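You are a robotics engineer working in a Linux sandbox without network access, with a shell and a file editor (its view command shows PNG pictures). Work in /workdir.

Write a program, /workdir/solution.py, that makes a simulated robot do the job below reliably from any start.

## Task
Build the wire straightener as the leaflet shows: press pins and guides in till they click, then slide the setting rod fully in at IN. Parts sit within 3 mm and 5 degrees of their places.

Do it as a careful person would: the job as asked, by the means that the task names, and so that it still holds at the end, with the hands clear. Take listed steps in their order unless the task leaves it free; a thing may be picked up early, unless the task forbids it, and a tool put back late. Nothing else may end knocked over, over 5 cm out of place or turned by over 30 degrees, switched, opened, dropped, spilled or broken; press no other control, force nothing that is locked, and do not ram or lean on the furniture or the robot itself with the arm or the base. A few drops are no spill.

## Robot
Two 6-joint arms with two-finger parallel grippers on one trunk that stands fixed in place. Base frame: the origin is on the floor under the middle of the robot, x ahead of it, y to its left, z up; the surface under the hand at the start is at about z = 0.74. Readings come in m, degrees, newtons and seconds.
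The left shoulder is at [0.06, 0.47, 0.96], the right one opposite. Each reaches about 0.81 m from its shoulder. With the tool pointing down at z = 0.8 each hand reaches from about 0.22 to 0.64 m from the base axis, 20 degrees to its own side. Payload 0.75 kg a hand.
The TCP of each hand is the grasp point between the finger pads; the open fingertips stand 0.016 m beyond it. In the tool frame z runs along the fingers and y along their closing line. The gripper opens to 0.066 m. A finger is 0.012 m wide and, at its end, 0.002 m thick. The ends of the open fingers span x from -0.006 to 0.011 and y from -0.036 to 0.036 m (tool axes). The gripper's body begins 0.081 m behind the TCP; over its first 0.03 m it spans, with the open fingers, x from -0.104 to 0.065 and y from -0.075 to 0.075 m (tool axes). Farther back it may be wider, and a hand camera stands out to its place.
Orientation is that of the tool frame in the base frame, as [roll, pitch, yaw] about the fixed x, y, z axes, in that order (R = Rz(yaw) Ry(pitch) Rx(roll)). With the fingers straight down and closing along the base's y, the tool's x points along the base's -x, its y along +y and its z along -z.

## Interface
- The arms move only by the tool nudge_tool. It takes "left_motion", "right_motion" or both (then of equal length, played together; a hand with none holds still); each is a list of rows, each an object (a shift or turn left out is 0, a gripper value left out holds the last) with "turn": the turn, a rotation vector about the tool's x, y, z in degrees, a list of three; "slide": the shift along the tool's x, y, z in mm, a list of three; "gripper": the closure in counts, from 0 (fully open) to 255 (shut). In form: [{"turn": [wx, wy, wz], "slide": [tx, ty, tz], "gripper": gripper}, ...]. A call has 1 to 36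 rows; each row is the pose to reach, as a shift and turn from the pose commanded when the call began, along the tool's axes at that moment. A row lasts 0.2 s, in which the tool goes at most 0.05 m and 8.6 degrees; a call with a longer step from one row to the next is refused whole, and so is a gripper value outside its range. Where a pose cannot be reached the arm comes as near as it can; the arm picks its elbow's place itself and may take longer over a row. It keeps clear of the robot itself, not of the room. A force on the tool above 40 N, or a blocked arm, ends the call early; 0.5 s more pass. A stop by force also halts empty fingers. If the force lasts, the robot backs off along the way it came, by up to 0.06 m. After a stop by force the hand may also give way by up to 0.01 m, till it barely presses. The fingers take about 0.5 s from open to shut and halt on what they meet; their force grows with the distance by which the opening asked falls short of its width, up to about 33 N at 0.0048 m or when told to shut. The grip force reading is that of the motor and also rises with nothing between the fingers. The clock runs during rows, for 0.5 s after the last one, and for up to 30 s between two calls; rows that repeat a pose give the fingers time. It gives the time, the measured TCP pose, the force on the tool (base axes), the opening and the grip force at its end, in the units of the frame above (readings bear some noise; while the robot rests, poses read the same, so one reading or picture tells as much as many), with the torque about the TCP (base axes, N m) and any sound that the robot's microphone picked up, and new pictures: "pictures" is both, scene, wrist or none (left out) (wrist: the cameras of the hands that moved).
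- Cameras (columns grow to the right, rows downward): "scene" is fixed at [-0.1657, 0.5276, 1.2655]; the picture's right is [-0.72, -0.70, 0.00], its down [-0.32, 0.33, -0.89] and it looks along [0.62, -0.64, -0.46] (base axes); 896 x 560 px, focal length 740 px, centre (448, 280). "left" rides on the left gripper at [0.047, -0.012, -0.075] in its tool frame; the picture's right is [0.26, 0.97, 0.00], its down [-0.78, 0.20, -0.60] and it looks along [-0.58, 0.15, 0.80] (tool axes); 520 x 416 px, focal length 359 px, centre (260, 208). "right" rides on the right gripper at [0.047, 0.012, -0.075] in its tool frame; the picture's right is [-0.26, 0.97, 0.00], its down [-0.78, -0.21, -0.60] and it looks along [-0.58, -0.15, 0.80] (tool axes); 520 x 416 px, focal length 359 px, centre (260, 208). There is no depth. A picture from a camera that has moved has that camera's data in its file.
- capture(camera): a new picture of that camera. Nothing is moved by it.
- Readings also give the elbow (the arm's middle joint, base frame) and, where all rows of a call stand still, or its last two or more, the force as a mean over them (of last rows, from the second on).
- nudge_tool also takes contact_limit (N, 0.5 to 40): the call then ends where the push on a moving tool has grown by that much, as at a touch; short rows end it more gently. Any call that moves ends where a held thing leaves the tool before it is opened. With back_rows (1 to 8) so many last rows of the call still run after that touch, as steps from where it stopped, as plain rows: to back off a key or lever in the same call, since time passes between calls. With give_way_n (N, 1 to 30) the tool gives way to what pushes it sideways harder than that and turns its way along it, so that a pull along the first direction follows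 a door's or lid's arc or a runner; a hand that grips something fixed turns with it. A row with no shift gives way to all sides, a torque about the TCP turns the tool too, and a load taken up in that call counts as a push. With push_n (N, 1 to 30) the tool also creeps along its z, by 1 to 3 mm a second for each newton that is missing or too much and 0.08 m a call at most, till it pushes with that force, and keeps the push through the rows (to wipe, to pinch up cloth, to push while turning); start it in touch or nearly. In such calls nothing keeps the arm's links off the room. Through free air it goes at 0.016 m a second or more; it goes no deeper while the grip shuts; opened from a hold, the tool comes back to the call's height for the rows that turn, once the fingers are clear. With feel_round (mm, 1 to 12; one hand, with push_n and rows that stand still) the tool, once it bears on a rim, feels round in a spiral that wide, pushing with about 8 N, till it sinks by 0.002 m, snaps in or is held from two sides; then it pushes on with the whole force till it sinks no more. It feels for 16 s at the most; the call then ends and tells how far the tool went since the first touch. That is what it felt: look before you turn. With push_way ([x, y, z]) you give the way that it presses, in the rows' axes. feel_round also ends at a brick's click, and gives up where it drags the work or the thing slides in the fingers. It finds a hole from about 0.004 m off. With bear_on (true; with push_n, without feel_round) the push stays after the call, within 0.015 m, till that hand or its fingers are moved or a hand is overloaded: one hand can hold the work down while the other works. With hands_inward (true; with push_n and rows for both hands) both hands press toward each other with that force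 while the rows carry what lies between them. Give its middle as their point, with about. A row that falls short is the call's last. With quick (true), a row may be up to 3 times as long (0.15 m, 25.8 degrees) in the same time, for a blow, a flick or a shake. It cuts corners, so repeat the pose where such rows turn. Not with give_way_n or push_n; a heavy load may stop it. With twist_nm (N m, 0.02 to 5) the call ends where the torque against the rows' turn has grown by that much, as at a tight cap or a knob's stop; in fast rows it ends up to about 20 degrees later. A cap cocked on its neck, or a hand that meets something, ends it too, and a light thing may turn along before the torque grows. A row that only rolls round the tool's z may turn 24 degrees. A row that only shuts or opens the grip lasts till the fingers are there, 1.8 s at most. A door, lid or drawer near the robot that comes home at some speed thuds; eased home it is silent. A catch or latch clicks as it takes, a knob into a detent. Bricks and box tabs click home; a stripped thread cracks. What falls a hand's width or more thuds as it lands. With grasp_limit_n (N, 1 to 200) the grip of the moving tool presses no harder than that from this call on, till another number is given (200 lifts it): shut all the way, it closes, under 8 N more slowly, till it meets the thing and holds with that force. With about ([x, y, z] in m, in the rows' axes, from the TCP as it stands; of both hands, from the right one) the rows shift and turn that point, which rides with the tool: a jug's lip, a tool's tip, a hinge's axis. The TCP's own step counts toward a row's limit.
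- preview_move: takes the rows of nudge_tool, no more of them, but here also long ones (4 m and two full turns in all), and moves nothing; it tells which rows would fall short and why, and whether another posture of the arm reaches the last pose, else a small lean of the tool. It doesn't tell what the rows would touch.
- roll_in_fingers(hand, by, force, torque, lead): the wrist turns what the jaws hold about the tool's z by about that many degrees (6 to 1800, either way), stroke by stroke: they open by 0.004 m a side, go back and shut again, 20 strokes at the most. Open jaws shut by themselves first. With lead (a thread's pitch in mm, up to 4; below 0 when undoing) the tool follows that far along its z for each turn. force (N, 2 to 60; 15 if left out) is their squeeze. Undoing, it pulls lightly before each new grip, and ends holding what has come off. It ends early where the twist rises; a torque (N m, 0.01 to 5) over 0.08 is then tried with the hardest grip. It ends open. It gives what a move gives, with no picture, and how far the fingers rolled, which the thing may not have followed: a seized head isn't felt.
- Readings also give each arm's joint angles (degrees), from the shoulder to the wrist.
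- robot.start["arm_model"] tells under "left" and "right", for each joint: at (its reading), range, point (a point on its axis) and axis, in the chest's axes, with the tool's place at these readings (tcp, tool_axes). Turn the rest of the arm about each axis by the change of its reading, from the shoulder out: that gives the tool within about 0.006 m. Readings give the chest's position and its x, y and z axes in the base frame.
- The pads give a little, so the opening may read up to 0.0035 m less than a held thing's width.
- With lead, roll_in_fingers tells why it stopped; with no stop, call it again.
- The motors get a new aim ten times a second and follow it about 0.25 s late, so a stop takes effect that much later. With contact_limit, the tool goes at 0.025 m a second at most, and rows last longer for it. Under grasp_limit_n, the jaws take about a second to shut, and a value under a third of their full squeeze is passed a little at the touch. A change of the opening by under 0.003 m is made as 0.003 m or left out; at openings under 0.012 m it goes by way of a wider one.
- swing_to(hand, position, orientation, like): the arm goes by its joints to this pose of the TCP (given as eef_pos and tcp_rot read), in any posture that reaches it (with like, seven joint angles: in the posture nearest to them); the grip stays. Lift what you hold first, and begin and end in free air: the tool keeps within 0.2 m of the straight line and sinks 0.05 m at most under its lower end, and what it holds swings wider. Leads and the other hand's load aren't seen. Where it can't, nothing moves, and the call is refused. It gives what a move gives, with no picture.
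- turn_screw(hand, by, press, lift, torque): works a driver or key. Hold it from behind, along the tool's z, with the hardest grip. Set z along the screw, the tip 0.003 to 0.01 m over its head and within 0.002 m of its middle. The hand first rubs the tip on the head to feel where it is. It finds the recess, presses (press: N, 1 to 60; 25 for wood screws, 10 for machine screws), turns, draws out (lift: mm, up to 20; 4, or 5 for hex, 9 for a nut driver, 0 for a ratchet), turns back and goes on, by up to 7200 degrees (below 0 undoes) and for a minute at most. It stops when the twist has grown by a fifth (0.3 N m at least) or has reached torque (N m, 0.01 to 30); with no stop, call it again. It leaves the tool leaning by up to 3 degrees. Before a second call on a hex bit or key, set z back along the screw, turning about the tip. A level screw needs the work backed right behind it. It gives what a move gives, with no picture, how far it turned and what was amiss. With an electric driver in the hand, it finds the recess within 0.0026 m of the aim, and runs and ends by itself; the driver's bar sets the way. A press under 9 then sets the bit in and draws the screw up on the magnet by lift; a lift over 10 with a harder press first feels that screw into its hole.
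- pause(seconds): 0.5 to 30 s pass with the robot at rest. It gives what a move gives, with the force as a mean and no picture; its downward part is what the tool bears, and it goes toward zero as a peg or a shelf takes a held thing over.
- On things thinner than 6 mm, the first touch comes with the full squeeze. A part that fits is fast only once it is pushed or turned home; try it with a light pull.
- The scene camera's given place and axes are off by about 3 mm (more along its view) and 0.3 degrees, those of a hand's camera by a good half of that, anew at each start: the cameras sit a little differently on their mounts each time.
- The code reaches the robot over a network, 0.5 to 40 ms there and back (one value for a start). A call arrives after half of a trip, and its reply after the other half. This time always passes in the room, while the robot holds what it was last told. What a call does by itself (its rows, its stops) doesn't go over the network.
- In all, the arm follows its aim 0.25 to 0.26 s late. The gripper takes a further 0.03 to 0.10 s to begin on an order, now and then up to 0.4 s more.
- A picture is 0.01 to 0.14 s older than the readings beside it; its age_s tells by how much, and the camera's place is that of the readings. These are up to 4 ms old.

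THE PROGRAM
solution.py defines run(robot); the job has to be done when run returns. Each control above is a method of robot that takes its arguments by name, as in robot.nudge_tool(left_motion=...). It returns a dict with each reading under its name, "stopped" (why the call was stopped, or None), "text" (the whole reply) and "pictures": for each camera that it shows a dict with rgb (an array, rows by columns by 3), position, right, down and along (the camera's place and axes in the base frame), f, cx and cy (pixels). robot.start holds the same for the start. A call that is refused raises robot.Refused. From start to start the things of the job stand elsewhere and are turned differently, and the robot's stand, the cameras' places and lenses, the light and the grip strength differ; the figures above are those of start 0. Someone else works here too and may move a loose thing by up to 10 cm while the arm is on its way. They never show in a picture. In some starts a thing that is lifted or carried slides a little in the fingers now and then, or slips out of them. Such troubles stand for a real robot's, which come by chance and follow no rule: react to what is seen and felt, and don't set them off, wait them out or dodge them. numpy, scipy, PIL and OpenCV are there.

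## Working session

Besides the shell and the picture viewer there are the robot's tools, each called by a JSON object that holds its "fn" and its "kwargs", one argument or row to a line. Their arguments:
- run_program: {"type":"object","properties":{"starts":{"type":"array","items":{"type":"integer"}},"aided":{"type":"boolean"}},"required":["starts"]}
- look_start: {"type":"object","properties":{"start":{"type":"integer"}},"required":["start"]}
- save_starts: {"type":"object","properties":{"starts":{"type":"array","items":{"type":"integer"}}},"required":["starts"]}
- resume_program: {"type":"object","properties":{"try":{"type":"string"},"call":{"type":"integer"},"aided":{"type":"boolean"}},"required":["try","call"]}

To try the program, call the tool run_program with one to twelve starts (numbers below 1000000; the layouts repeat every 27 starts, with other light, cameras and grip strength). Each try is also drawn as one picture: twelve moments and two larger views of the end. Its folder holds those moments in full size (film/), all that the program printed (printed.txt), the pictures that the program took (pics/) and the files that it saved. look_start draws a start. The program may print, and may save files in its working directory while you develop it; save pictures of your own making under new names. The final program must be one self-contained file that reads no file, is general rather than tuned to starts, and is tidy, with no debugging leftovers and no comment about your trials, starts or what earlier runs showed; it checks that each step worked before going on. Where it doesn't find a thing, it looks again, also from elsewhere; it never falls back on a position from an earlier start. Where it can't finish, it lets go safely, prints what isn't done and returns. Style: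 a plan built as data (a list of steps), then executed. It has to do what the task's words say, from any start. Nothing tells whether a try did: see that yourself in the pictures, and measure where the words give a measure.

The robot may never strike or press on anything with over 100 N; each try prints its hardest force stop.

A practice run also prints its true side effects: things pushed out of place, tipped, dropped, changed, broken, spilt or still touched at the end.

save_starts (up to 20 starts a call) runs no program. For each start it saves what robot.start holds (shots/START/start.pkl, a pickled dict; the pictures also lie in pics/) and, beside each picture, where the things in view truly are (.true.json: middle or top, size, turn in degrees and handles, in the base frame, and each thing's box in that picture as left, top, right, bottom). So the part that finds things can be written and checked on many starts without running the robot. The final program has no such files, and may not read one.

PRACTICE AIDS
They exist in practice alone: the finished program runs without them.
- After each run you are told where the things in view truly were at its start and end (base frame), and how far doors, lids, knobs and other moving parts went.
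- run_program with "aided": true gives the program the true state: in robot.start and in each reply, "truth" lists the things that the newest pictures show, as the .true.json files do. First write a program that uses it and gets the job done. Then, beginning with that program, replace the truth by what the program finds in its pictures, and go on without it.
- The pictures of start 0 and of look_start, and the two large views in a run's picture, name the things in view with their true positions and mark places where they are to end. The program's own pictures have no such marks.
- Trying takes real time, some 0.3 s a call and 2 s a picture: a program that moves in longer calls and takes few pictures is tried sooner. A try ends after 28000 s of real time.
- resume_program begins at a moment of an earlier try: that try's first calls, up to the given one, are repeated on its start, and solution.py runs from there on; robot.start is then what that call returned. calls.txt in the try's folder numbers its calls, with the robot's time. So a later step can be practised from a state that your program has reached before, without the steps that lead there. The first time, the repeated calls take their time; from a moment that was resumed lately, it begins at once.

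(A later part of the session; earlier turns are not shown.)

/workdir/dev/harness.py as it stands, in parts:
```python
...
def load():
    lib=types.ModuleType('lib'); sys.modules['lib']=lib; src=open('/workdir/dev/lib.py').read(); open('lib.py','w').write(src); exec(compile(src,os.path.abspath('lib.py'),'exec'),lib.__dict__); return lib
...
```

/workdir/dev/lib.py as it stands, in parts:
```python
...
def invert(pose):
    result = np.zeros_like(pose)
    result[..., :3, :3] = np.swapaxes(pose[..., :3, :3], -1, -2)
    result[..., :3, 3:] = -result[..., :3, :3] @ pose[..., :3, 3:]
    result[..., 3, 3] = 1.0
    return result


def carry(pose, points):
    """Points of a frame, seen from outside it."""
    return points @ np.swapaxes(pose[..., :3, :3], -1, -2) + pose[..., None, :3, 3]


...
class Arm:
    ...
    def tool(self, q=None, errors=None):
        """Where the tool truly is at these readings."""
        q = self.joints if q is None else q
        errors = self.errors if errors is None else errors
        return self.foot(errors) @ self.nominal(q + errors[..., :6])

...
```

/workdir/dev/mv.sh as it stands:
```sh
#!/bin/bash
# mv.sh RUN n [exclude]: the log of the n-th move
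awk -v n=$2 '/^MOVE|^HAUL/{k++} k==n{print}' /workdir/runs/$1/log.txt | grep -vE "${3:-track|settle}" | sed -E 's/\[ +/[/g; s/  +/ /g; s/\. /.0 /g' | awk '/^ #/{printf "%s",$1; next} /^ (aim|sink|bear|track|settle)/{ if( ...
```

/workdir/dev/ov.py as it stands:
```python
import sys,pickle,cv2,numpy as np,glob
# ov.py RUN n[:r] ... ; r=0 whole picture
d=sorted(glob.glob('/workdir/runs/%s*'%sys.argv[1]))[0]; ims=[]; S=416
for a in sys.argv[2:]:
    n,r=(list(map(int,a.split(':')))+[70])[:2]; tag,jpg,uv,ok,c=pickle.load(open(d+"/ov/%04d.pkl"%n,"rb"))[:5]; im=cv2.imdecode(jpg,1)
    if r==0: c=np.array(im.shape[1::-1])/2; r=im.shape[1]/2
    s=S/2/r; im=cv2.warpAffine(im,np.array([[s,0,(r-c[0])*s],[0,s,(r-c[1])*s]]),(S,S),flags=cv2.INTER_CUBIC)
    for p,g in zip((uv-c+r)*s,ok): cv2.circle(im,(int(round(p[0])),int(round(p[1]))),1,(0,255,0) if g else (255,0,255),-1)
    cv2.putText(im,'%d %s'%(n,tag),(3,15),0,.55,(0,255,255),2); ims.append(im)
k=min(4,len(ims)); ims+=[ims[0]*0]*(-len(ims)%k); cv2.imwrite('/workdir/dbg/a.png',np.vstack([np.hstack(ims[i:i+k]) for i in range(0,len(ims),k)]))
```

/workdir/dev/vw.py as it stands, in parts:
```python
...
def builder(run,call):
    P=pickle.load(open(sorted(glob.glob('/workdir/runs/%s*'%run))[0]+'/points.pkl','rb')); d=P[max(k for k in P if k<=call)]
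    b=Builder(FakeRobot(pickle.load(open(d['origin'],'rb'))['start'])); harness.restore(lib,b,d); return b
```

```bash
cd /workdir; cat dev/vw.py; sed -n 945,960p runs/025_start1016/calls.txt; python - <<'E'
import pickle,numpy as np,sys
sys.path.insert(0,'dev'); import lib as L
np.set_printoptions(precision=1,suppress=True,linewidth=200)
c=pickle.load(open('runs/025_start1016/calls.pkl','rb'))
for x in c:
    if 924<=x[-1]<=953: print(x[-1],x[0],x[1],x[2],x[5],x[7])
E
```

```text
from mp import *
import harness,lib
def rec(run,n): return pickle.load(open(sorted(glob.glob('/workdir/runs/%s*'%run))[0]+'/ov/%04d.pkl'%n,'rb'))
def getview(run,n):
    tag,jpg,uv,ok,c,d=rec(run,n); v=View(dict(rgb=cv2.imdecode(jpg,1)[...,::-1],f=d['f'],cx=d['c'][0]+.5,cy=d['c'][1]+.5),d['cam'])
    v.blockers=[Solid(a.astype(float),b.astype(float)) for a,b in d['blockers']]; v.joints=d['joints']; v.d=d; return v
def builder(run,call):
    P=pickle.load(open(sorted(glob.glob('/workdir/runs/%s*'%run))[0]+'/points.pkl','rb')); d=P[max(k for k in P if k<=call)]
    b=Builder(FakeRobot(pickle.load(open(d['origin'],'rb'))['start'])); harness.restore(lib,b,d); return b
945 1394.0 s nudge_tool
946 1395.3 s nudge_tool
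947 1396.3 s nudge_tool
948 1397.7 s nudge_tool
949 1399.2 s nudge_tool
950 1400.0 s capture
951 1401.7 s swing_to
952 1405.0 s nudge_tool
953 1405.9 s nudge_tool
954 1408.2 s nudge_tool
955 1413.5 s nudge_tool
956 1416.5 s nudge_tool
957 1420.8 s nudge_tool
958 1424.0 s nudge_tool
959 1431.8 s nudge_tool
960 1461.2 s nudge_tool
924 right steer follow [  8.8  -8.8 108.1  -0.2  80.1   0.9] [6.8 0.9 0.2]
926 left steer follow [  8.2  -8.9 107.9   0.1  80.3   0.4] [ 6.6 -1.5  0.6]
927 right grip reach_for [  8.8  -8.8 108.1  -0.3  80.3   0.9] [ 5.3  0.  -0.9]
928 right steer follow [48.5 36.9 88.6 23.4 24.5 44.8] [-4.9 -5.4  2.8]
929 right grip reach_for [48.5 37.  88.6 23.6 24.2 44.5] [-2.6 -2.6  2.3]
930 right steer follow [48.6 42.1 86.7 25.1 21.5 42.8] [-5.4 -4.9  3.1]
931 right steer follow [48.9 42.7 84.9 23.7 22.4 44.7] [-6.  -6.4  2.2]
932 right steer follow [49.2 43.5 83.3 22.3 22.9 45.7] [-5.7 -5.7  2.3]
933 right steer follow [49.2 43.7 82.3 21.9 23.8 46.4] [-6.2 -7.3  1.8]
934 right steer follow [49.6 45.5 79.9 21.3 24.4 47.3] [-5.9 -6.9  2. ]
935 right steer follow [49.6 45.5 78.4 20.9 25.2 47.9] [-5.5 -5.8  2.3]
936 right steer follow [49.7 46.5 77.5 20.7 25.6 48.5] [-5.5 -6.3  2.5]
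937 right steer follow [49.9 46.8 76.5 20.4 26.2 49. ] [-6.2 -6.1  3.1]
938 right steer follow [50.  48.2 74.1 19.  27.2 49.9] [-5.9 -7.6  3.3]
939 right steer follow [50.2 48.3 72.9 18.8 27.9 50.5] [-6.  -7.8  2. ]
940 right steer follow [50.4 49.4 71.7 18.4 28.1 51.3] [-6.4 -7.9  1.6]
941 right steer follow [50.5 50.2 69.5 17.7 29.7 52.2] [-5.5 -7.6  1.8]
942 right steer follow [50.6 51.  67.8 17.2 30.4 52.8] [-7.2 -8.7  1.9]
943 right steer follow [50.9 52.  65.7 16.2 31.5 53.9] [-6.7 -8.6  2.9]
944 right steer follow [50.8 52.5 65.  16.6 32.1 53.5] [ -9.1 -13.3   3.8]
945 right steer relax [50.8 52.6 64.9 16.3 32.1 54. ] [1.4 1.2 2.7]
946 right steer follow [50.6 51.2 69.  17.5 30.1 52.4] [ 8.8  9.3 -5.5]
947 right grip let_go [50.5 51.  68.9 17.5 30.5 52.2] [ 3.8  4.1 -1.6]
948 right steer follow [50.4 49.7 70.4 17.3 31.1 52.4] [ 13.6  17.3 -10.1]
949 right steer follow [50.1 43.5 75.3 17.7 32.6 51. ] [ 6.   8.9 -5.3]
952 right steer follow [  8.1  -8.8 108.3   0.1  79.5   0.1] [5.9 2.  1.1]
953 left grip pictures_of [  8.   -9.3 108.4   0.2  80.5   0. ] [ 0.8 -0.5 -0.4]
```

```bash
cd /workdir; cat src/b_arm.py src/f_motion.py
```

```text
# ------------------------------------------------------------------ the arms

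OPEN = 66.0
JOINT_RANGE = np.array([[-60, 110], [-60, 68], [24, 150], [-125, 125], [14, 118], [-170, 170]])
ERROR_SPREAD = np.array([0.6, 0.8, 0.8, 2.5, 2.5, 2.5,       # joint zeros
                         5.0, 5.0, 5.0, 0.5, 0.5, 0.5,       # the arm's foot
                         1.6, 1.6, 1.6, 0.25, 0.25, 0.25])   # the camera's mount
BENCH_MIDDLE = shift(480.0, 0.0, BENCH)
TRUNK = box((-200, 183), (-700, 700), (600, 858))   # the robot keeps its arms out of here

# Sections of a finger from its tip back: z, lowest and highest x, inner and outer y.
FINGER = np.array([[16, -2, 8.5, 0, 2.5], [0, -7, 11.5, 0.5, 9], [-35, -22, 19, 2.5, 25],
                   [-50, -31, 28, 3, 29], [-76, -31, 28, 3, 29]])


def finger_piece(side, zs):
    """A stretch of one finger of the shut hand."""
    x0, x1, y0, y1 = (np.interp(np.negative(zs), -FINGER[:, 0], FINGER[:, k]) for k in range(1, 5))
    points = np.array([np.stack([x, side * y, zs], -1)
                       for x, y in ((x0, y0), (x1, y0), (x0, y1), (x1, y1), ((x0 + x1) / 2, y1))])
    return Shape(points.reshape(-1, 3), [Solid(points[:4, [0, len(zs) // 2, -1]].reshape(-1, 3))])


FINGERS = {side: [finger_piece(side, zs) for zs in ((16, 12, 8, 4, 0, -6, -13), (-13, -22, -35, -50, -62, -76))]
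           for side in (1, -1)}


def read_pose(reply, hand):
    pose = shift(*(1000.0 * np.array(reply[hand + "_eef_pos"])))
    pose[:3, :3] = Rotation.from_euler("xyz", reply[hand + "_tcp_rot"], degrees=True).as_matrix()
    return pose


def given_camera(picture):
    pose = shift(*(1000.0 * np.array(picture["position"])))
    axes = np.stack([picture["right"], picture["down"], picture["along"]], -1)
    pose[:3, :3] = Rotation.from_matrix(axes).as_matrix()
    return pose


def lattice(xs, ys, zs):
    return np.stack(combinations(xs, ys, zs), -1).astype(float)


class Arm:
    """Kinematics and shape of one arm, with the errors that calibration finds."""

    def __init__(self, hand, start):
        self.hand = hand
        self.sign = 1 if hand == "right" else -1
        model = start["arm_model"][hand]
        points = 1000.0 * np.array(model["point"])
        self.shoulder = points[1] + 1000.0 * np.array(start["chest position"])
        upper = points[3] - points[1]
        self.upper = length(upper)
        self.crook = angle_between(upper, UP) - model["at"][1]
        self.fore = length(points[5] - points[3])
        self.reach = length(1000.0 * np.array(model["tcp"]) - points[5])
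        self.mount = invert(read_pose(start, hand)) @ given_camera(start["pictures"][hand])
        self.errors = np.zeros(18)
        near, far = sorted([-2 * self.sign, 30 * self.sign])
        self.body = [box((-35, 26), (-76, 76), (-112, -74)),
                     Solid([[x, y, z] for y in (near, far) for x, z in
                            ((20, -82), (20, -90), (51, -71), (65, -84), (50, -98))]),
                     Solid([[x, y, z] for y in (-25, 25) for x, z in
                            ((-35, -105), (-35, -130), (-94, -87), (-110, -116), (-70, -137))]),
                     box((-42, 25), (-25, 25), (-200, -112))]
        self.body_shape = Shape(np.vstack([lattice((-35, 26), np.linspace(-76, 76, 9), (-74, -112)),
                                           lattice((-94, -65), (-25, -8, 8, 25), (-87,)),
                                           lattice((51,), np.linspace(near, far, 3), (-71,)),
                                           *[solid.corners for solid in self.body[1:3]]]), self.body[:3])
        self.joints = np.zeros(6)
        self.command = np.zeros(6)
        self.reckoned = np.inf   # over how many calls the command has been reckoned since it was last known
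        self.opening = OPEN

    def frames(self, q):
        """Frames of the upper arm, the forearm and the tool for joint angles."""
        waist = shift(*self.shoulder) @ turn(Z, self.sign * q[..., 0])
        upper = waist @ turn(Y, q[..., 1] + self.crook)
        fore = upper @ shift(z=self.upper) @ turn(Y, q[..., 2] - self.crook)
        wrist = fore @ shift(z=self.fore) @ turn(Z, self.sign * q[..., 3]) @ turn(Y, q[..., 4])
        return upper, fore, wrist @ turn(Z, self.sign * q[..., 5]) @ shift(z=self.reach)

    def nominal(self, q):
        """The tool pose that the robot reads at these joint angles."""
        return self.frames(q)[2]

    def nominal_joints(self, pose):
        """Joint angles for poses as the robot reads them; NaN where out of reach."""
        wrist = place_of(pose) - self.reach * pose[..., :3, Z] - self.shoulder
        cosine = ((wrist ** 2).sum(-1) - self.upper ** 2 - self.fore ** 2) / (2 * self.upper * self.fore)
        bend = np.arccos(np.where(abs(cosine) <= 1, cosine, np.nan))
        lean = np.degrees(np.arctan2(length(wrist[..., :2]), wrist[..., 2])
                          - np.arctan2(self.fore * np.sin(bend), self.upper + self.fore * cosine))
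        bend = np.degrees(bend)
        rest = invert(turn(Z, heading(wrist)) @ turn(Y, lean + bend)) @ pose
        return np.stack([self.sign * heading(wrist), lean - self.crook, bend + self.crook,
                         self.sign * heading(rest[..., :3, Z]),
                         np.degrees(np.arccos(np.clip(rest[..., 2, 2], -1, 1))),
                         self.sign * np.degrees(np.arctan2(rest[..., 2, 1], -rest[..., 2, 0]))], -1)

    @staticmethod
    def foot(errors):
        return BENCH_MIDDLE @ twist(errors[..., 6:12]) @ invert(BENCH_MIDDLE)

    def tool(self, q=None, errors=None):
        """Where the tool truly is at these readings."""
        q = self.joints if q is None else q
        errors = self.errors if errors is None else errors
        return self.foot(errors) @ self.nominal(q + errors[..., :6])

    def camera(self, q=None, errors=None):
        errors = self.errors if errors is None else errors
        return self.tool(q, errors) @ self.lens(errors)

    def lens(self, errors=None):
        """The camera's pose in the tool frame."""
        return self.mount @ twist((self.errors if errors is None else errors)[..., 12:])

    def joints_for(self, pose):
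        """Readings at which the tool truly has these poses."""
        return self.nominal_joints(invert(self.foot(self.errors)) @ pose) - self.errors[:6]

    @staticmethod
    def leeway(q):
        """Degrees left to the nearest end of the working range; negative beyond it."""
        room = np.minimum(q - JOINT_RANGE[:, 0], JOINT_RANGE[:, 1] - q).min(-1)
        return np.nan_to_num(room, nan=-99.0)

    def jacobian(self, q):  #DBG
        """Tool motion (mm and degrees, base axes) per degree of each joint."""  #DBG
        poses = self.tool(q + 0.01 * np.vstack([np.zeros(6), np.eye(6)]))  #DBG
        turns = untwist(poses[1:] @ invert(poses[0]))[:, 3:]  #DBG
        return np.hstack([place_of(poses[1:]) - place_of(poses[0]), turns]).T / 0.01  #DBG
  #DBG
    def point(self, point):
        """Where a point of the tool frame is now."""
        return carry(self.tool(), point[None])[0]

    def speeds(self, point):
        """How far each joint moves a point of the tool frame per degree."""
        places = carry(self.tool(self.joints + 0.01 * np.vstack([np.zeros(6), np.eye(6)])), point[None])[:, 0]
        return (places[1:] - places[0]).T / 0.01

    def fingers(self, opening):
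        """The fingers as solids in the tool frame."""
        return [solid.at(shift(y=side * opening / 2))
                for side, pieces in FINGERS.items() for piece in pieces for solid in piece.solids]

    def gaps(self, poses, opening, obstacles, enough=20.0):
        """The least gap between the hand and the obstacles at each tool pose."""
        gaps = enough
        for side, pieces in FINGERS.items():
            for piece in pieces:
                gaps = piece.gaps(poses @ shift(y=side * opening / 2), obstacles, gaps)
        return self.body_shape.gaps(poses, obstacles, gaps + 4.0) - 4.0

    def can_take(self, q, leeway=0.0):
        """Which postures lie within the joints' ranges, and keep the hand off the forearm and the wrist off the trunk."""
        fine = self.leeway(q) >= leeway
        _, fore, tool = self.frames(q[fine])
        corners = carry(invert(fore) @ tool, self.body[2].corners)
        fine[fine] = (((length(corners[..., :2]) > 50) | (corners[..., Z] > self.fore + 20)).all(-1)
                      & (TRUNK.distance(place_of(tool) - self.reach * tool[:, :3, Z]) > 30.0))
        return fine

    def forearm(self, q):
        """Points on the axes of the forearm and the wrist."""
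        _, fore, tool = self.frames(q + self.errors[:6])
        return np.concatenate([carry(fore, np.outer([0.4, 0.7, 1.0], self.fore * UP)), carry(tool, -140.0 * UP[None])], -2)

    def solids(self, q=None):
        """The whole arm as solids in the base frame."""
        q = self.joints if q is None else q
        upper, fore, _ = self.frames(q + self.errors[:6])
        tool = self.tool(q)
        return ([solid.at(tool) for solid in self.fingers(self.opening) + self.body]
                + [LINK.at(upper), LINK.at(fore)])


LINK = box((-45, 45), (-45, 45), (-30, 335))



# ------------------------------------------------------------------ motion

REST = np.array([0.0, 1.0, 0.35, 0.0, 0.1, 0.0])       # a joint rests this far past its command
DRAG = np.array([0.13, 0.8, 0.35, 0.22, 0.22, 0.25])   # and trails by this much when it moves
STIFFNESS = np.array([1.5, 4.7, 5.0, 0.175, 2.0, 0.18])    # N m per degree
MOST_TRIM = np.maximum(1.5 / STIFFNESS, 0.5)
MOST_PULL = 28.0
SHOULDER = np.eye(6)[1]
ROW_SHIFT, ROW_TURN, CALL_ROWS = 48.0, 8.3, 36


def strides(poses):
    """The share of the longest allowed row that each step between poses takes."""
    steps = untwist(invert(poses[:-1]) @ poses[1:])
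    return np.maximum(length(steps[:, :3]) / ROW_SHIFT, length(steps[:, 3:]) / ROW_TURN)


def resampled(path, places):
    """Postures at fractional places along a list of postures."""
    return np.stack([np.interp(places, np.arange(len(path)), column) for column in np.transpose(path)], -1)


def densely(path, count=12):
    return resampled(path, np.linspace(0, len(path) - 1, count * (len(path) - 1) + 1))


def yielding(arm, point, force):
    """How far the joints fall behind their commands while a point of the tool exerts a force."""
    return force @ arm.speeds(point) * np.degrees(0.001) / STIFFNESS


class Rig:
    """The robot's controls, driven by joint angles with their sag and friction allowed for."""

    def __init__(self, robot):
        self.robot = robot
        self.arms = [Arm(hand, robot.start) for hand in ("left", "right")]
        self.working = self.arms[0]   # the arm that moved last
        self.clicks = 0               # of parts going home, less those of parts coming out again
        self.note(robot.start)

    def hear(self, reply):
        sounds = " ".join(text for text in reply.get("text", "").splitlines() if text.startswith("heard"))
        self.clicks += sounds.count("snap") - sounds.count("pop")
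        return reply

    def note(self, reply):
        self.reply = self.hear(reply)
        for arm in self.arms:
            arm.joints = arm.nominal_joints(read_pose(reply, arm.hand))
            arm.opening = 1000.0 * reply[arm.hand + "_gripper_width"]
        return reply

    def call(self, control, **arguments):
        try:
            return self.note(control(**arguments))
        except self.robot.Refused as refusal:
            raise Setback(str(refusal)) from refusal

    def swing(self, arm, q):
        """Goes through free air to a posture, which also makes the command known again."""
        pose = arm.nominal(q - REST)
        angles = Rotation.from_matrix(pose[:3, :3]).as_euler("xyz", degrees=True)
        self.call(self.robot.swing_to, hand=arm.hand, position=(place_of(pose) / 1000.0).tolist(),
                  orientation=angles.tolist(), like=np.insert(q - REST, 2, 0.0).tolist())
        arm.command, arm.reckoned = q - REST, 0

    def resync(self, arm):
        """Sets the command anew where it may have drifted from what was reckoned."""
        if arm.reckoned > 8:
            with suppress(Setback):
                self.swing(arm, arm.joints)

    def play(self, arm, commands, opening=None, picture=False):
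        """Sends joint commands, one to a row."""
        self.working = arm
        for first in range(0, len(commands), CALL_ROWS):
            chunk = commands[first:first + CALL_ROWS]
            steps = untwist(invert(arm.nominal(arm.command)) @ arm.nominal(chunk))
            rows = [{"slide": step[:3].tolist(), "turn": step[3:].tolist()} for step in steps]
            if opening is not None:
                for row in rows:
                    row["gripper"] = int(round(255 * np.clip(1 - opening / OPEN, 0, 1)))
            pictures = "wrist" if picture and first + CALL_ROWS >= len(commands) else "none"
            reply = self.call(self.robot.nudge_tool, pictures=pictures, **{arm.hand + "_motion": rows})
            if reply["stopped"] or "out of reach" in reply["text"]:
                arm.command, arm.reckoned = arm.joints.copy(), np.inf
                raise Setback(reply["stopped"] or "the %s arm fell short" % arm.hand)
            arm.command, arm.reckoned = chunk[-1].copy(), arm.reckoned + 1
        return reply

    def steer(self, arm, commands, pace=1.0, rests=0, **options):
        """Plays a way of joint commands, starting and ending gently."""
        if np.isnan(commands).any():
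            raise Setback("out of reach")
        way = densely(np.vstack([arm.command, commands]), 8)
        along = np.concatenate([[0], np.cumsum(strides(arm.nominal(way)) + 1e-6)])
        count = int(np.ceil(along[-1] / (0.95 * pace) + 0.8))
        speeds = np.minimum(1.0, 0.6 * np.minimum(np.arange(count) + 1, count - np.arange(count)))
        places = np.interp(np.cumsum(speeds) / speeds.sum() * along[-1], along, np.arange(len(way)))
        return self.play(arm, resampled(way, np.append(places, [len(way)] * rests)), **options)

    def follow(self, arm, path, trim=0.0, **options):
        """Moves along a list of postures."""
        way = densely(np.vstack([arm.joints, path]), 4)
        direction = np.clip(np.diff(way, axis=0) * 4 / 0.3, -1, 1)
        return self.steer(arm, way[1:] - REST + DRAG * direction + trim, **options)

    def glide(self, arm, pose, pace=0.3, **options):
        """Moves the tool along a straight line."""
        start = arm.tool()
        path = arm.joints_for(start @ twist(np.linspace(0.25, 1, 4)[:, None] * untwist(invert(start) @ pose)))
        return self.follow(arm, path, pace=pace, **options)

    def track(self, arm, poses, trim=0.0):
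        """Glides from pose to pose, making up on each leg for what the last one missed; gives that trim."""
        for pose in poses:
            self.glide(arm, pose, 0.15, trim=trim)
            trim = np.clip(trim + 0.6 * (arm.joints_for(pose) - arm.joints), -MOST_TRIM - 0.6 * SHOULDER, MOST_TRIM)
            log('    track', (invert(pose) @ arm.tool() @ shift(3, 0, 10))[:3, 3] - [3, 0, 10], trim, self.reply[arm.hand + '_ft_force'])  #DBG
        return trim

    def creep(self, arm, change):
        """Turns joints by small angles, first taking up the play that their friction leaves."""
        lag, edge = arm.joints - arm.command - REST, -DRAG * np.sign(change)
        step = np.where(lag * edge > 0, change, change + lag - 0.7 * edge)
        self.steer(arm, arm.command + np.where(change == 0, 0.0, step))

    def settle(self, arm, pose, point, tolerance, rounds=4):
        """Corrects till a point of the tool is within a tolerance of its goal; gives the miss in tool axes."""
        for left in range(rounds, -1, -1):
            miss = carry(invert(pose), arm.point(point)[None])[0] - point
            log('    settle', miss)  #DBG
            if not left or (abs(miss) < tolerance).all() or length(miss) > 9.0:
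                return miss
            change = arm.joints_for(pose) - arm.joints
            self.creep(arm, change * (abs(change) * np.maximum(length(arm.speeds(point).T), 0.5) > 0.4))

    def hover(self, arm, pose, point):
        """Goes to the posture for a pose, with the shoulder holding a point of the tool a little above it."""
        q = arm.joints_for(pose)
        q[1] += 10.0 / arm.speeds(point)[Z, 1]
        self.follow(arm, q[None], pace=0.15)

    def aim(self, arm, pose, point, tolerance):
        """Brings a hovering point of the tool onto the arc along which the shoulder lowers it to its goal."""
        for _ in range(12):
            speeds = arm.speeds(point)
            arc = speeds[:, 1] / speeds[Z, 1]
            miss = carry(pose, point[None])[0] - arm.point(point)
            level, aside = (speeds - np.outer(arc, speeds[Z]))[:2], (miss - arc * miss[Z])[:2]
            change = (arm.joints_for(pose) - arm.joints) * (1 - SHOULDER)
            log('    aim', aside, '%.1f %.1f' % (miss[Z], abs(change).max()))  #DBG
            if miss[Z] > -1.8:
                change = SHOULDER * (5.0 + miss[Z]) / speeds[Z, 1]
            elif length(aside) > 2.5 or abs(change).max() > 1.8:
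                change[1] = max(0.0, 4.0 + miss[Z] - speeds[Z] @ change) / speeds[Z, 1]
            elif length(aside) > tolerance:
                effort, change = np.array([3, 0, 3, 1, 1]), np.zeros(6)
                pair = min(([3, 4], [0, 4], [2, 3], [0, 2]),
                           key=lambda pair: length(np.linalg.lstsq(level[:, pair], aside)[0] * effort[pair]))
                change[pair] = np.linalg.lstsq(level[:, pair], aside)[0]
            else:
                return
            self.creep(arm, change * (abs(change) * np.maximum(length(speeds.T), 1.0) > 0.25))

    def sink(self, arm, point, height):
        """Lowers a point of the tool by the shoulder alone, till it is down to a height or bears lightly."""
        command = arm.joints - REST
        command[1] = max(command[1], arm.command[1])
        for _ in range(18):
            self.play(arm, command + np.outer([0.11, 0.22], SHOULDER))
            command = arm.command
            left, lag = arm.point(point)[Z] - height, command[1] + REST[1] - DRAG[1] - arm.joints[1]
            log('    sink %.1f lag %.2f' % (left, lag))  #DBG
            if left < 0.0 or lag > (0.2 if left < 5.0 else 0.5):
                break

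    def push(self, arm, pose, point, force):
        """Presses down with a point of the tool, which is held up at about the given pose."""
        q, lower = arm.joints_for(moved(pose, np.outer([0, -8], UP)))
        friction = 0.8 * DRAG * np.clip((lower - q) / 0.4, -1, 1)
        self.steer(arm, q - REST + yielding(arm, point, -force * UP) + friction, pace=0.2)

    def bear_down(self, arm, pose, point, depth, forces):
        """Takes a point of the tool straight down from a pose, harder as it stalls; gives how far it sank.

        Ends at the depth, at a click, or where the point slides off to one side.
        """
        start, clicks, forces = carry(pose, point[None])[0], self.clicks, list(forces)
        gone = arm.point(point) - start
        while forces and 0.5 - gone[Z] < depth and length(gone[:2]) < 6.0 and self.clicks == clicks:
            self.push(arm, moved(pose, max(gone[Z] - 3.0, -depth) * UP), point, forces[0])
            before, gone = gone, arm.point(point) - start
            log('    bear', forces[0], gone, self.reply[arm.hand + '_ft_force'])  #DBG
            if before[Z] - gone[Z] < 0.8:
                forces.pop(0)
        return -gone[Z]

    def drag(self, arm, poses, point):
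        """Draws something heavy along level poses, pulling harder while it trails; tells whether it came all the way."""
        goals = carry(poses, point[None])[:, 0]
        way = unit(goals[-1] - arm.point(point))
        pull = 5.0 * way
        for q, goal in zip(arm.joints_for(poses), goals):
            while length(pull) < MOST_PULL:
                self.follow(arm, q[None], yielding(arm, point, pull), pace=0.15)
                miss = (goal - arm.point(point)) * [1, 1, 0]
                log('    drag', miss, pull, self.reply[arm.hand + '_ft_force'], q - arm.joints, '%.1f' % (goal - arm.point(point))[Z])  #DBG
                pull = pull + 0.2 * miss
                if miss @ way < 5.0:
                    break
        return length(pull) < MOST_PULL

    def relax(self, arm):
        """Takes the strain out of the joints, so that the hand stays put when it lets go."""
        self.steer(arm, arm.joints - REST + 0.3 * DRAG * SHOULDER)

    def grip(self, arm, opening):
        """Opens or shuts the fingers and waits for them."""
        if abs(arm.opening - opening) > 1.5:
            self.play(arm, arm.command[None], opening)

    def capture(self, camera):
        return self.hear(self.robot.capture(camera=camera))

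    def hand_view(self, arm, reply=None):
        """The picture of a hand's camera, from a reply or taken anew."""
        reply = reply or self.capture(arm.hand)
        return self.framed(View(reply["pictures"][arm.hand], arm.camera(), arm))

    def scene_view(self, pose, reply=None):
        reply = reply or self.capture("scene")
        return self.framed(View(reply["pictures"]["scene"], pose))

    def framed(self, view):
        for arm in self.arms:
            solids = arm.solids()
            view.blockers += solids[:4] if arm is view.arm else solids
        return view
```

```bash
cd /workdir; export OMP_NUM_THREADS=1; cd dev; python - <<'E'
from vw import *
np.set_printoptions(precision=1,suppress=True,linewidth=200)
b=builder('025_start1016',924)
c=pickle.load(open('../runs/025_start1016/calls.pkl','rb'))
arm=b.arms[1]; bed=b.scene.bed.pose
for x in c:
    if 928<=x[-1]<=949:
        T=invert(bed)@arm.tool(x[5]); print(x[-1],x[2],carry(T,np.array([[3,0,16.]]))[0],'x',100*T[:3,0],'y',100*T[:3,1],'z',100*T[:3,2], 'F',bed[:3,:3].T@x[7])
E
cd ..; python dev/ov.py 025_start1016 302:0 303:0 304:90 305:0; grep -n "ROD\b" src/e_models.py
```

```text
928 follow [-184.     4.8   38.7] x [-14.7  98.6  -8. ] y [85.6 16.7 49. ] z [ 49.6   0.4 -86.8] F [-6.9  2.5  2.8]
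929 reach_for [-182.8    4.3   39.2] x [-14.7  98.6  -8.3] y [85.3 16.9 49.4] z [ 50.1   0.2 -86.5] F [-3.4  1.4  2.3]
930 follow [-177.6    2.4    3.6] x [-14.6  98.6  -8.3] y [85.7 16.7 48.7] z [ 49.4  -0.  -87. ] F [-6.6  3.1  3.1]
931 follow [-171.4    2.     6.1] x [-14.1  98.7  -8.3] y [85.8 16.3 48.7] z [ 49.4  -0.2 -86.9] F [-8.2  3.1  2.2]
932 follow [-166.2    2.2    5.5] x [-14.9  98.5  -9.2] y [85.7 17.5 48.4] z [ 49.3  -0.7 -87. ] F [-7.4  3.1  2.3]
933 follow [-162.9    1.3    8.3] x [-14.6  98.5  -8.9] y [85.7 17.1 48.6] z [ 49.4  -0.5 -87. ] F [-9.1  3.   1.8]
934 follow [-156.     3.1    1.8] x [-14.9  98.5  -8.6] y [85.9 17.2 48.2] z [ 49.   -0.2 -87.2] F [-8.6  2.8  2. ]
935 follow [-149.4    1.8    9.5] x [-14.7  98.5  -8.9] y [85.3 17.2 49.2] z [ 50.   -0.4 -86.6] F [-7.5  2.9  2.3]
936 follow [-148.1    2.5    4.3] x [-14.5  98.6  -8.3] y [85.8 16.7 48.6] z [ 49.3  -0.1 -87. ] F [-7.9  2.7  2.5]
937 follow [-144.1    3.3    6.5] x [-14.6  98.6  -8.3] y [85.6 16.8 48.9] z [ 49.6   0.  -86.8] F [-8.   3.4  3.1]
938 follow [-138.8    1.9    2.8] x [-15.2  98.4  -8.9] y [85.8 17.6 48.2] z [ 49.   -0.3 -87.2] F [-9.3  2.6  3.3]
939 follow [-133.5    2.5    8.9] x [-15.1  98.4  -9. ] y [85.4 17.6 48.9] z [ 49.7  -0.3 -86.8] F [-9.5  2.6  2. ]
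940 follow [-130.7    3.7    3. ] x [-14.7  98.5  -8.7] y [85.7 17.1 48.6] z [ 49.4  -0.3 -87. ] F [-9.7  2.9  1.6]
941 follow [-125.6    2.8    6. ] x [-14.8  98.5  -8.5] y [85.8 17.  48.4] z [ 49.1  -0.1 -87.1] F [-9.1  2.2  1.8]
942 follow [-121.1    2.5    5.5] x [-14.9  98.5  -8.7] y [85.8 17.2 48.4] z [ 49.1  -0.3 -87.1] F [-10.8   3.4   1.9]
943 follow [-115.9    3.1    6.1] x [-14.8  98.5  -8.8] y [85.9 17.2 48.2] z [ 49.   -0.4 -87.2] F [-10.5   2.9   2.9]
944 follow [-115.3    2.6    4.1] x [-15.1  98.5  -8.2] y [86.1 17.2 47.9] z [ 48.6   0.1 -87.4] F [-15.8   3.4   3.8]
945 relax [-115.4    2.1    3.6] x [-14.7  98.6  -8.3] y [86.2 16.9 47.7] z [ 48.4  -0.1 -87.5] F [ 1.6 -0.8  2.7]
946 follow [-127.2    4.5   -3. ] x [-15.1  98.6  -7.7] y [86.6 17.  47.1] z [ 47.7   0.4 -87.9] F [11.9 -4.6 -5.5]
947 let_go [-127.8    3.8   -0.8] x [-15.4  98.5  -7.7] y [86.6 17.2 46.9] z [ 47.5   0.5 -88. ] F [ 5.2 -2.  -1.6]
948 follow [-133.9    4.4    2.9] x [-15.4  98.5  -7.2] y [87.2 17.  45.8] z [ 46.4   0.8 -88.6] F [ 21.2  -6.  -10.1]
949 follow [-148.4    7.7   37.1] x [-17.3  98.2  -7.3] y [86.9 18.7 45.8] z [ 46.4   1.6 -88.6] F [10.5 -2.2 -5.3]
130:ROD = Model("rod", [drum(6.5, (-15, 15))] + [drum(2, zs, 6) for zs in pairwise(np.linspace(-ROD_TIP, -15, 9))],
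```

View /workdir/dbg/a.png

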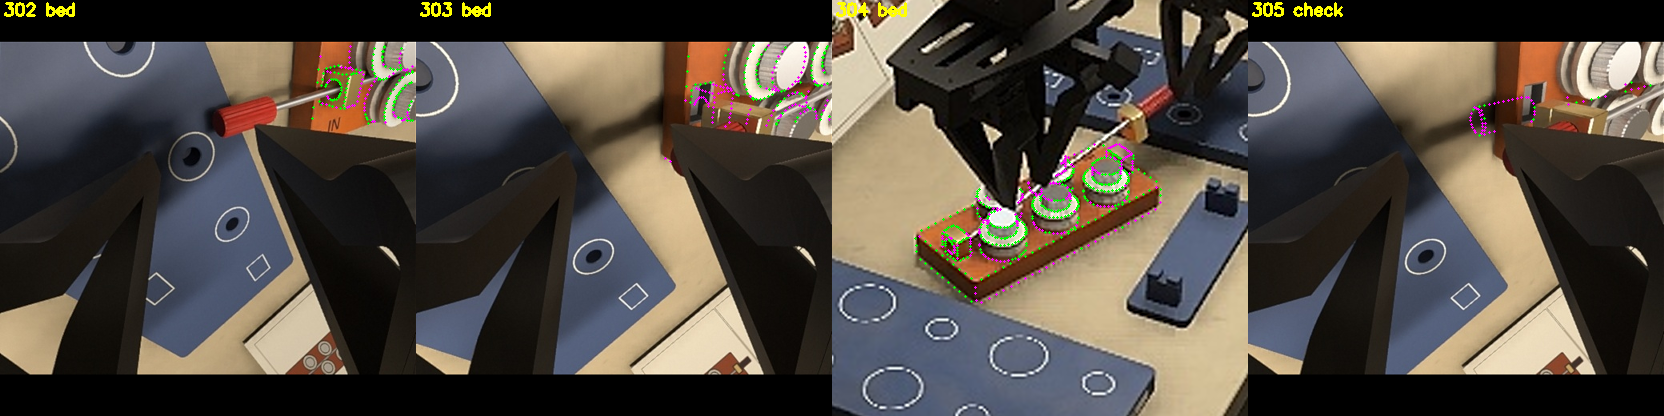

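```bash
cd /workdir; dev/mv.sh 025_start1000 21 'sink|settle|aim' 170 | tail -42
```

```text
MOVE guide right [609.9 -179.9 753.8] final worth 15.5 tilt 34 t 1230 
 refit guide [-1.1 -0.8 -0.5] 0.77 84 #260
 track [0.2 -1.4 0.6] [-0.1 -0.1 0.1 0.3 -0.0 -0.3] [0.3, 0.8, 3.2] | [-3.6 -0.8 0.9] [-0.2 -0.1 -0.0 0.1 -0.1 -0.2] [-7.2, -3.7, 2.7] | [-2.0 0.2 -0.1] [-0.2 -0.1 -0.1 0
 gripped 17.3 of 17.6 from 33.6 [0.2 1.1 0.2] 
 gauge [0.5 -0.4 0.7 0.2 0.3 -0.2] 0.77 0.77 63 #261
 gauge [0.2 0.2 -0.6 0.1 1.0 -0.1] 0.80 0.80 66 #262
 bed [0.4 0.9 -0.6 -0.1 0.3 -0.3] 0.65 209 #263
 post across 1.00 shown 0.80 at 290 room 45 of 109 
 gauge [0.6 0.3 -1.1 -0.0 0.4 -0.4] 0.87 0.87 65 #264
 cross 0.00 [-40 -15 -12 -4 13 24 19 4 -6 -13 -38] [1.9 0.5 -2.5] 0.87 65 0.53 82 #265
 bed [-0.2 0.0 -1.0 -0.1 0.3 -0.1] 0.59 227 #266
 bed [0.0 -1.9 0.0 0.6 0.3 0.8] 0.63 357 #267
 ENTRY [-0.8 0.3 -5.1] [-3.2 0.5 -1.6] [-3.2 -0.5 -2.0 ] 
 LANDED guide [0.1 -0.3 -4.2] tilt 12 
 bear 2 [-0.1 -0.0 -8.0 ] [3.4, 2.4, 2.4]
 SUNK 8.0 of 6.5 
 bed [0.2 -0.0 -1.0 -0.1 0.1 0.2] 0.57 490 #268
 bed [-0.2 -1.3 -0.3 0.6 0.5 0.4] 0.65 353 #269
 CHECK guide [0.9 0.4 0.5] 0.67 158 2 #270#271
POINT c859 t1288 ('guide', 16) done 16 
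 bed [0.2 -0.1 -0.5 0.1 -0.0 0.1] 0.57 525 #272
 bear 4 [1.9 -0.1 1.2] [-7.0, -7.0, 10.4] | 8 [2.6 0.1 1.0 ] [0.5, -0.3, 14.2]
 [heard: snap] 
 bear 12 [2.1 -0.3 0.2] [-6.3, -5.8, 18.4]
 PRESSED -0.2 of 0.9 1 
POINT c876 t1306 done 17 
 bed [0.8 -0.2 0.0 0.3 -0.1 0.5] 0.66 337 #273
 bear 4 [1.3 0.2 -0.7] [-6.2, 3.7, 10.8] | 8 [1.9 0.3 -1.2] [-1.3, 0.4, 14.4] | 12 [1.8 0.6 -1.3] [-8.5, 6.6, 18.4] | 16 [1.7 0.6 -1.4] [-6.3, 3.8, 21.9] | 20 [1.9 0.6 -2
 PRESSED 2.2 of 0.0 0 
POINT c898 t1334 done 17 
 bed [-0.5 0.1 -0.1 -0.2 0.0 -0.6] 0.60 482 #274
 bear 4 [1.1 0.4 0.1] [3.7, 4.8, 15.7] | 8 [1.1 0.4 0.2] [-10.1, -10.0, 17.4] | 12 [1.4 0.5 0.1] [-8.3, -7.8, 21.6] | 16 [1.2 0.3 0.2] [-10.5, -8.7, 23.8] | 20 [1.2 0.2 0
 [STOPPED stopped in row 2 (right hand): the force on the tool passed its limit at 42 N (the readings are from after the stop); the commanded pose is now the measured one
SETBACK Setback stopped in row 2 (right hand): the force on the tool passed its limit at 42 N (the readings are from after the stop); the commanded pose is now the measur
 refind bed [0.2 -0.2 -0.2 -0.2 -0.0 0.1] 0.59 1989 
 bed [0.6 0.9 0.6 -0.5 0.2 -0.0 ] 0.63 602 #275
 bed [0.1 -0.1 -0.2 0.6 -0.3 -0.3] 0.58 679 #276
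 bed [-0.1 -0.2 0.3 -0.1 -0.2 -0.0 ] 0.66 701 #277
REVIEW missing [0, 0, 0, 0, 0] bed [546.9 -10.0 762.0 ] -147.52 
POINT c925 t1373 done 17 
POINT c925 t1373 ('rod', 17) done 17 
```

```bash
cd /workdir; grep -hE "SETBACK" runs/025_*/log.txt | cut -c1-110 | sort | uniq -c | sort -rn | head -30; grep -E "HAUL|hauled|drag|SETBACK" runs/025_start1000/log.txt | cut -c1-200 | tail -40
```

```text
      3 SETBACK Setback out of reach
      2 SETBACK Setback the bed is not to be seen
      2 SETBACK Setback stopped in row 5 (left hand): the held thing left the tool; the commanded pose is now the meas
      1 SETBACK Setback the left arm fell short
      1 SETBACK Setback the bed is not where it was
      1 SETBACK Setback stopped in row 9 (left hand): the arm was blocked; the commanded pose is now the measured one
      1 SETBACK Setback stopped in row 5 (right hand): the held thing left the tool; the commanded pose is now the mea
      1 SETBACK Setback stopped in row 2 (right hand): the force on the tool passed its limit at 42 N (the readings ar
      1 SETBACK Setback no free way for the right arm
      1 SETBACK Missing [635.3 108.9 763.8]
      1 SETBACK Missing [487.6 148.5 762. ]
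      1 SETBACK Missing [448.2  66.7 769.3]
      1 SETBACK Missing [430.9  29.9 769.6]
      1 SETBACK Missing [340.6  50.8 747.9]
SETBACK Missing [635.3 108.9 763.8]
HAUL pin right [539.  -50.6 762. ] -171.47 -> [557.2 -12.4 762. ] -144.48 worth 4.5 tilt 45
    drag [-1.7  7.1  0. ] [1.2 4.9 0. ] [-16.0, -19.7, 11.5] [ 0.5  0.4 -0.8  0.4 -0.2 -0.6] 0.6
    drag [-2.2  6.6  0. ] [0.9 6.3 0. ] [-18.1, -20.7, 9.0] [ 0.6  0.3 -0.4 -0.9 -0.3  0.7] 0.7
    drag [-2.5  6.7  0. ] [0.4 7.6 0. ] [-14.2, -20.9, 10.2] [ 0.7  0.2 -0.3 -1.5 -0.2  1.3] 0.7
    drag [-2.5  6.4  0. ] [-0.1  9.   0. ] [-13.1, -21.2, 7.4] [ 0.7  0.2 -0.2 -1.6 -0.3  1.1] 0.6
    drag [-2.3  6.   0. ] [-0.6 10.2  0. ] [-6.9, -17.3, 7.2] [ 0.7  0.2 -0.2 -2.  -0.1  1.2] 0.6
    drag [-2.2  5.5  0. ] [-1.1 11.4  0. ] [-9.6, -20.7, 7.3] [ 0.7  0.2 -0.2 -2.3 -0.   1.1] 0.5
    drag [ 1.8 -1.   0. ] [-1.5 12.5  0. ] [-8.8, -20.3, 7.3] [ 0.2  0.3 -0.5 -3.   0.7  1.3] 0.3
    drag [ 2.8 -1.2  0. ] [-1.2 12.3  0. ] [-15.7, -24.0, 8.2] [ 0.   0.2 -0.4 -2.1  0.1 -0.2] 0.6
    drag [ 3.5 -3.3  0. ] [-0.6 12.1  0. ] [-15.0, -23.1, 7.4] [-0.   0.1 -0.2 -3.1 -0.   0.8] 0.5
    drag [ 4.7 -3.6  0. ] [ 0.1 11.4  0. ] [-18.4, -25.5, 8.1] [-0.1  0.2 -0.6 -2.7  0.1  0.1] 0.6
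    drag [ 5.3 -3.   0. ] [ 1.  10.7  0. ] [-17.9, -23.1, 7.2] [-0.1  0.6 -1.5 -3.2  0.7  0.2] 0.3
  hauled [546.9  -9.9 762. ] -147.29
SETBACK Setback stopped in row 2 (right hand): the force on the tool passed its limit at 42 N (the readings are from after the stop); the commanded pose is now the measured one
HAUL pin left [546.9 -10.  762. ] -147.52 -> [547.2 -46.6 762. ] -133.16 worth 3.8 tilt 50
    drag [-1.5 -1.7  0. ] [ 1.3 -4.8  0. ] [-14.1, 17.8, 9.2] [ 0.5 -0.2  0.1 -1.7 -0.7  0.2] 0.3
    drag [-3.7 -2.9  0. ] [ 1.  -5.2  0. ] [-12.7, 16.5, 10.1] [ 0.7 -0.4  0.6 -1.5 -1.  -0.3] 0.4
    drag [-4.9 -4.9  0. ] [ 0.3 -5.7  0. ] [-11.8, 17.7, 9.9] [ 0.9 -0.3  0.3 -1.5 -1.  -0.3] 0.5
    drag [-6.9 -6.   0. ] [-0.7 -6.7  0. ] [-10.1, 18.9, 9.7] [ 1.  -0.3  0.2 -2.4 -0.7  0.4] 0.7
    drag [-9.3 -6.7  0. ] [-2.1 -7.9  0. ] [-11.5, 21.0, 10.2] [ 1.3 -0.6  0.6 -3.3 -0.8  1. ] 0.6
    drag [-10.4  -8.7   0. ] [-3.9 -9.2  0. ] [-8.8, 21.7, 9.4] [ 1.5 -0.4  0.3 -3.8 -0.7  1. ] 1.0
    drag [-9.4 -6.4  0. ] [ -6. -11.   0.] [16.0, 2.5, -3.6] [ 1.4 -0.6  0.7 -4.2 -0.7  0.7] 0.3
  hauled [553.2 -34.6 762. ] -131.71
HAUL pin left [553.2 -34.6 762. ] -131.71 -> [518. -34. 762.] -116.66 worth 3.6 tilt 45
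    drag [-3.5 -1.4 -0. ] [-4.8  1.3  0. ] [13.5, -8.7, -3.0] [ 0.5 -0.  -0.1 -1.1  1.   0.3] -0.3
    drag [-6.1 -4.7 -0. ] [-5.5  1.   0. ] [17.3, -9.9, -4.3] [ 0.9 -0.   0.1 -1.7  0.7  0.6] -0.6
    drag [-8.3 -7.5 -0. ] [-6.8  0.1  0. ] [19.6, -12.4, -0.5] [ 1.2 -0.1  0.4 -2.1  0.2  0.3] -0.4
    drag [-7.5 -8.3 -0. ] [-8.4 -1.4  0. ] [14.3, -3.0, -0.5] [ 1.3  0.2  0.  -2.8  0.3 -0. ] -0.3
    drag [-7.  -8.4 -0. ] [-9.9 -3.1  0. ] [11.1, 3.2, 2.5] [ 1.5  0.3 -0.1 -4.2  0.5  0.7] -0.2
    drag [-5.9 -8.9 -0. ] [-11.3  -4.8   0. ] [22.5, -7.2, 1.3] [ 1.6  0.5 -0.3 -5.2  0.4  0.5] -0.2
SETBACK Setback stopped in row 9 (left hand): the arm was blocked; the commanded pose is now the measured one
```

```bash
cd /workdir; dev/mv.sh 025_start1016 29 'sink|settle|aim|search|track' 170 | head -50; dev/mv.sh 025_start1016 23 'sink|settle|aim|search|track' 170 | head -50
```

```text
MOVE rod right [413.8 -3.0 764.0 ] final worth 17.2 tilt 18 t 1824 
 refit rod [-1.0 1.9 0.1] 0.85 116 #423
 gripped 11.4 of 13.0 from 29.0 [1.1 -0.5 1.6] 
 gauge [-3.2 1.0 -3.4 0.1 0.3 0.4] 0.68 0.68 32 #424
 gauge [0.4 0.0 -0.9 -0.1 0.2 -0.2] 0.75 0.75 34 #425
 post across 2.71 shown 1.00 at 230 room 45 of 260 
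 bed [-3.0 -0.6 -0.3 0.0 0.0 0.1] 0.06 292 #426
SETBACK Setback the bed is not where it was 
 gauge [-0.7 -0.3 1.6 0.1 -0.1 0.2] 0.74 0.74 33 #427
 gauge [0.2 0.1 -0.3 -0.0 0.4 -0.1] 0.73 0.73 31 #428
 refit rod [-0.6 -0.7 -0.3] 0.77 115 #429
 refind bed [1.8 -5.1 0.4 0.0 0.0 7.6] 0.05 1829 
 refind bed [-5.0 3.6 -0.3 -0.0 0.0 3.1] 0.05 2042 
SETBACK Setback the bed is not to be seen 
 refind bed [6.5 -11.9 0.5 0.0 -0.0 6.7] 0.06 1814 
 refind bed [-7.4 1.9 -0.9 0.0 0.1 1.4] 0.05 2040 
SETBACK Setback the bed is not to be seen 
GAVE UP 
END cpu 251 sim 2028 calls 1258 rss 380 


MOVE rod right [504.1 -69.7 762.7] final worth 18.0 tilt 7 t 1432 
 refit rod [-3.1 5.3 0.7] 0.55 116 #316
 gripped 11.4 of 13.0 from 29.0 [0.4 -0.9 1.2] 
 gauge [-1.7 0.8 -7.1 0.1 0.6 0.8] 0.61 0.61 33 #317
 gauge [0.5 0.1 -1.5 -0.1 0.6 -0.2] 0.77 0.77 32 #318
 bed [-0.4 -0.0 -0.4 -0.2 -0.0 0.3] 0.69 635 #319
 post across 2.08 shown 1.00 at 290 room 40 of 56 
 bed [0.4 -0.4 0.8 0.6 -0.4 -0.5] 0.65 355 #320
 gauge [-2.0 -1.8 -2.3 -0.1 -1.2 -0.7] 0.70 0.70 163 #321#322
 ROD [212.7 14.9 1.2] tip [-34.8 3.1 14.3] handle [-212.7 -0.9 13.8] bed [488.8 159.8] 65.96 [-0.1, 0.1, -1.7] 
 bed [0.2 -0.0 0.8 0.6 -0.5 -0.0 ] 0.64 351 #323
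 gauge [-0.7 0.0 -0.3 -0.3 -2.7 -2.0 ] 0.64 0.64 184 #324#325
 ROD [203.8 15.3 3.5] tip [-26.1 7.7 11.4] handle [-203.8 -0.6 3.2] bed [488.9 160.0 ] 65.93 [-5.3, -7.2, 10.0] 
 bed [-0.1 0.2 0.6 0.6 -0.4 0.0 ] 0.64 350 #326
 gauge [-2.3 0.5 0.0 -0.3 -2.2 -1.4] 0.63 0.63 197 #327#328
 ROD [188.2 10.1 2.6] tip [-10.4 3.4 9.0 ] handle [-188.2 -1.9 2.1] bed [488.6 159.9] 65.93 [-4.8, -8.4, 8.4] 
 bed [-0.0 -0.1 1.0 0.7 -0.5 0.0 ] 0.65 348 #329
 gauge [-1.5 0.3 -0.1 -0.4 -3.5 -2.3] 0.61 0.61 202 #330#331
 ROD [183.2 13.5 4.0 ] tip [-5.7 6.9 11.2] handle [-183.2 -1.7 0.7] bed [488.8 159.9] 65.97 [-5.7, -8.8, 8.0] 
 bed [0.1 -0.1 1.0 0.5 -0.4 -0.1] 0.65 348 #332
 gauge [0.9 -0.3 -0.1 -0.1 -1.0 -0.8] 0.65 0.65 184 #333#334
 ROD [168.4 4.3 1.3] tip [9.6 3.5 2.8] handle [-168.4 0.1 0.3] bed [488.9 159.9] 65.90 [-1.7, -4.6, 4.1] 
 bed [-0.1 0.4 1.1 0.7 -0.5 0.1] 0.65 348 #335
 bed [0.1 -0.0 1.2 0.7 -0.5 -0.1] 0.65 347 #336
 gauge [-0.6 1.6 2.1 -0.3 -2.5 2.4] 0.55 0.55 188 #337#338
 ROD [207.5 10.5 3.5] tip [-29.8 -6.1 6.2] handle [-207.5 0.2 -3.6] bed [488.6 160.0 ] 65.93 [5.2, 6.6, -4.0] 
 bed [0.1 -0.3 1.1 0.5 -0.4 -0.1] 0.65 346 #339
 gauge [-1.3 1.7 2.3 -0.2 -1.9 1.3] 0.54 0.54 192 #340#341
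 ROD [203.4 3.1 1.9] tip [-25.5 -1.7 1.5] handle [-203.4 0.6 -4.6] bed [488.9 160.0 ] 65.85 [-4.8, -6.2, 1.4] 
 bed [-0.1 0.1 0.9 0.6 -0.4 0.0 ] 0.65 346 #342
 gauge [-1.5 2.5 2.7 -0.1 -1.0 1.1] 0.60 0.60 200 #343#344
 ROD [191.5 3.5 1.4] tip [-13.5 -3.3 0.1] handle [-191.5 -0.4 -3.6] bed [488.7 160.0 ] 65.87 [-3.7, -6.6, 1.1] 
 bed [-0.0 -0.0 0.9 0.5 -0.4 0.0 ] 0.64 345 #345
 gauge [-0.5 0.4 0.3 -0.0 -0.2 0.0 ] 0.64 0.64 192 #346#347
 ROD [183.9 0.6 0.3] tip [-5.9 -0.5 0.2] handle [-183.9 -0.0 -0.7] bed [488.7 159.9] 65.88 [-4.0, -5.1, 1.2] 
 bed [-0.0 -0.0 0.8 0.5 -0.3 -0.1] 0.65 345 #348
 gauge [-0.5 0.3 0.4 -0.0 -0.2 0.3] 0.67 0.67 190 #349#350
 ROD [168.7 1.3 0.4] tip [9.3 -0.1 1.3] handle [-168.7 0.7 0.2] bed [488.7 159.9] 65.82 [-5.2, -8.0, 1.6] 
 bed [0.1 0.0 1.0 0.5 -0.4 0.1] 0.65 346 #351#352
 ROD [168.8 1.3 0.4] tip [9.2 0.0 1.3] handle [-168.8 1.0 0.2] bed [488.8 160.0 ] 65.89 [-5.2, -8.0, 1.6] 
 bed [-0.0 -0.5 1.0 0.4 -0.3 -0.0 ] 0.63 337 #353#354
 ROD [138.7 2.4 0.3] tip [39.3 1.8 -1.8] handle [-138.7 1.6 -0.9] bed [489.2 159.8] 65.84 [-3.6, -6.9, 0.5] 
 bed [0.0 0.0 1.1 0.5 -0.3 -0.0 ] 0.62 338 #355#356
 ROD [106.8 3.3 0.5] tip [71.2 3.5 -1.8] handle [-106.8 2.2 -0.9] bed [489.2 159.8] 65.81 [-6.2, -10.6, 0.6] 
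 bed [-0.2 0.1 0.8 0.3 -0.2 0.0 ] 0.62 337 #357#358
 ROD [73.8 1.8 0.4] tip [104.2 2.6 0.1] handle [-73.8 1.1 0.4] bed [489.0 159.7] 65.84 [-8.3, -12.5, -0.1] 
SETBACK Setback out of reach 
SETBACK Setback out of reach 
 refind bed [-0.2 0.6 0.2 0.1 -0.0 0.4] 0.66 1784 
```

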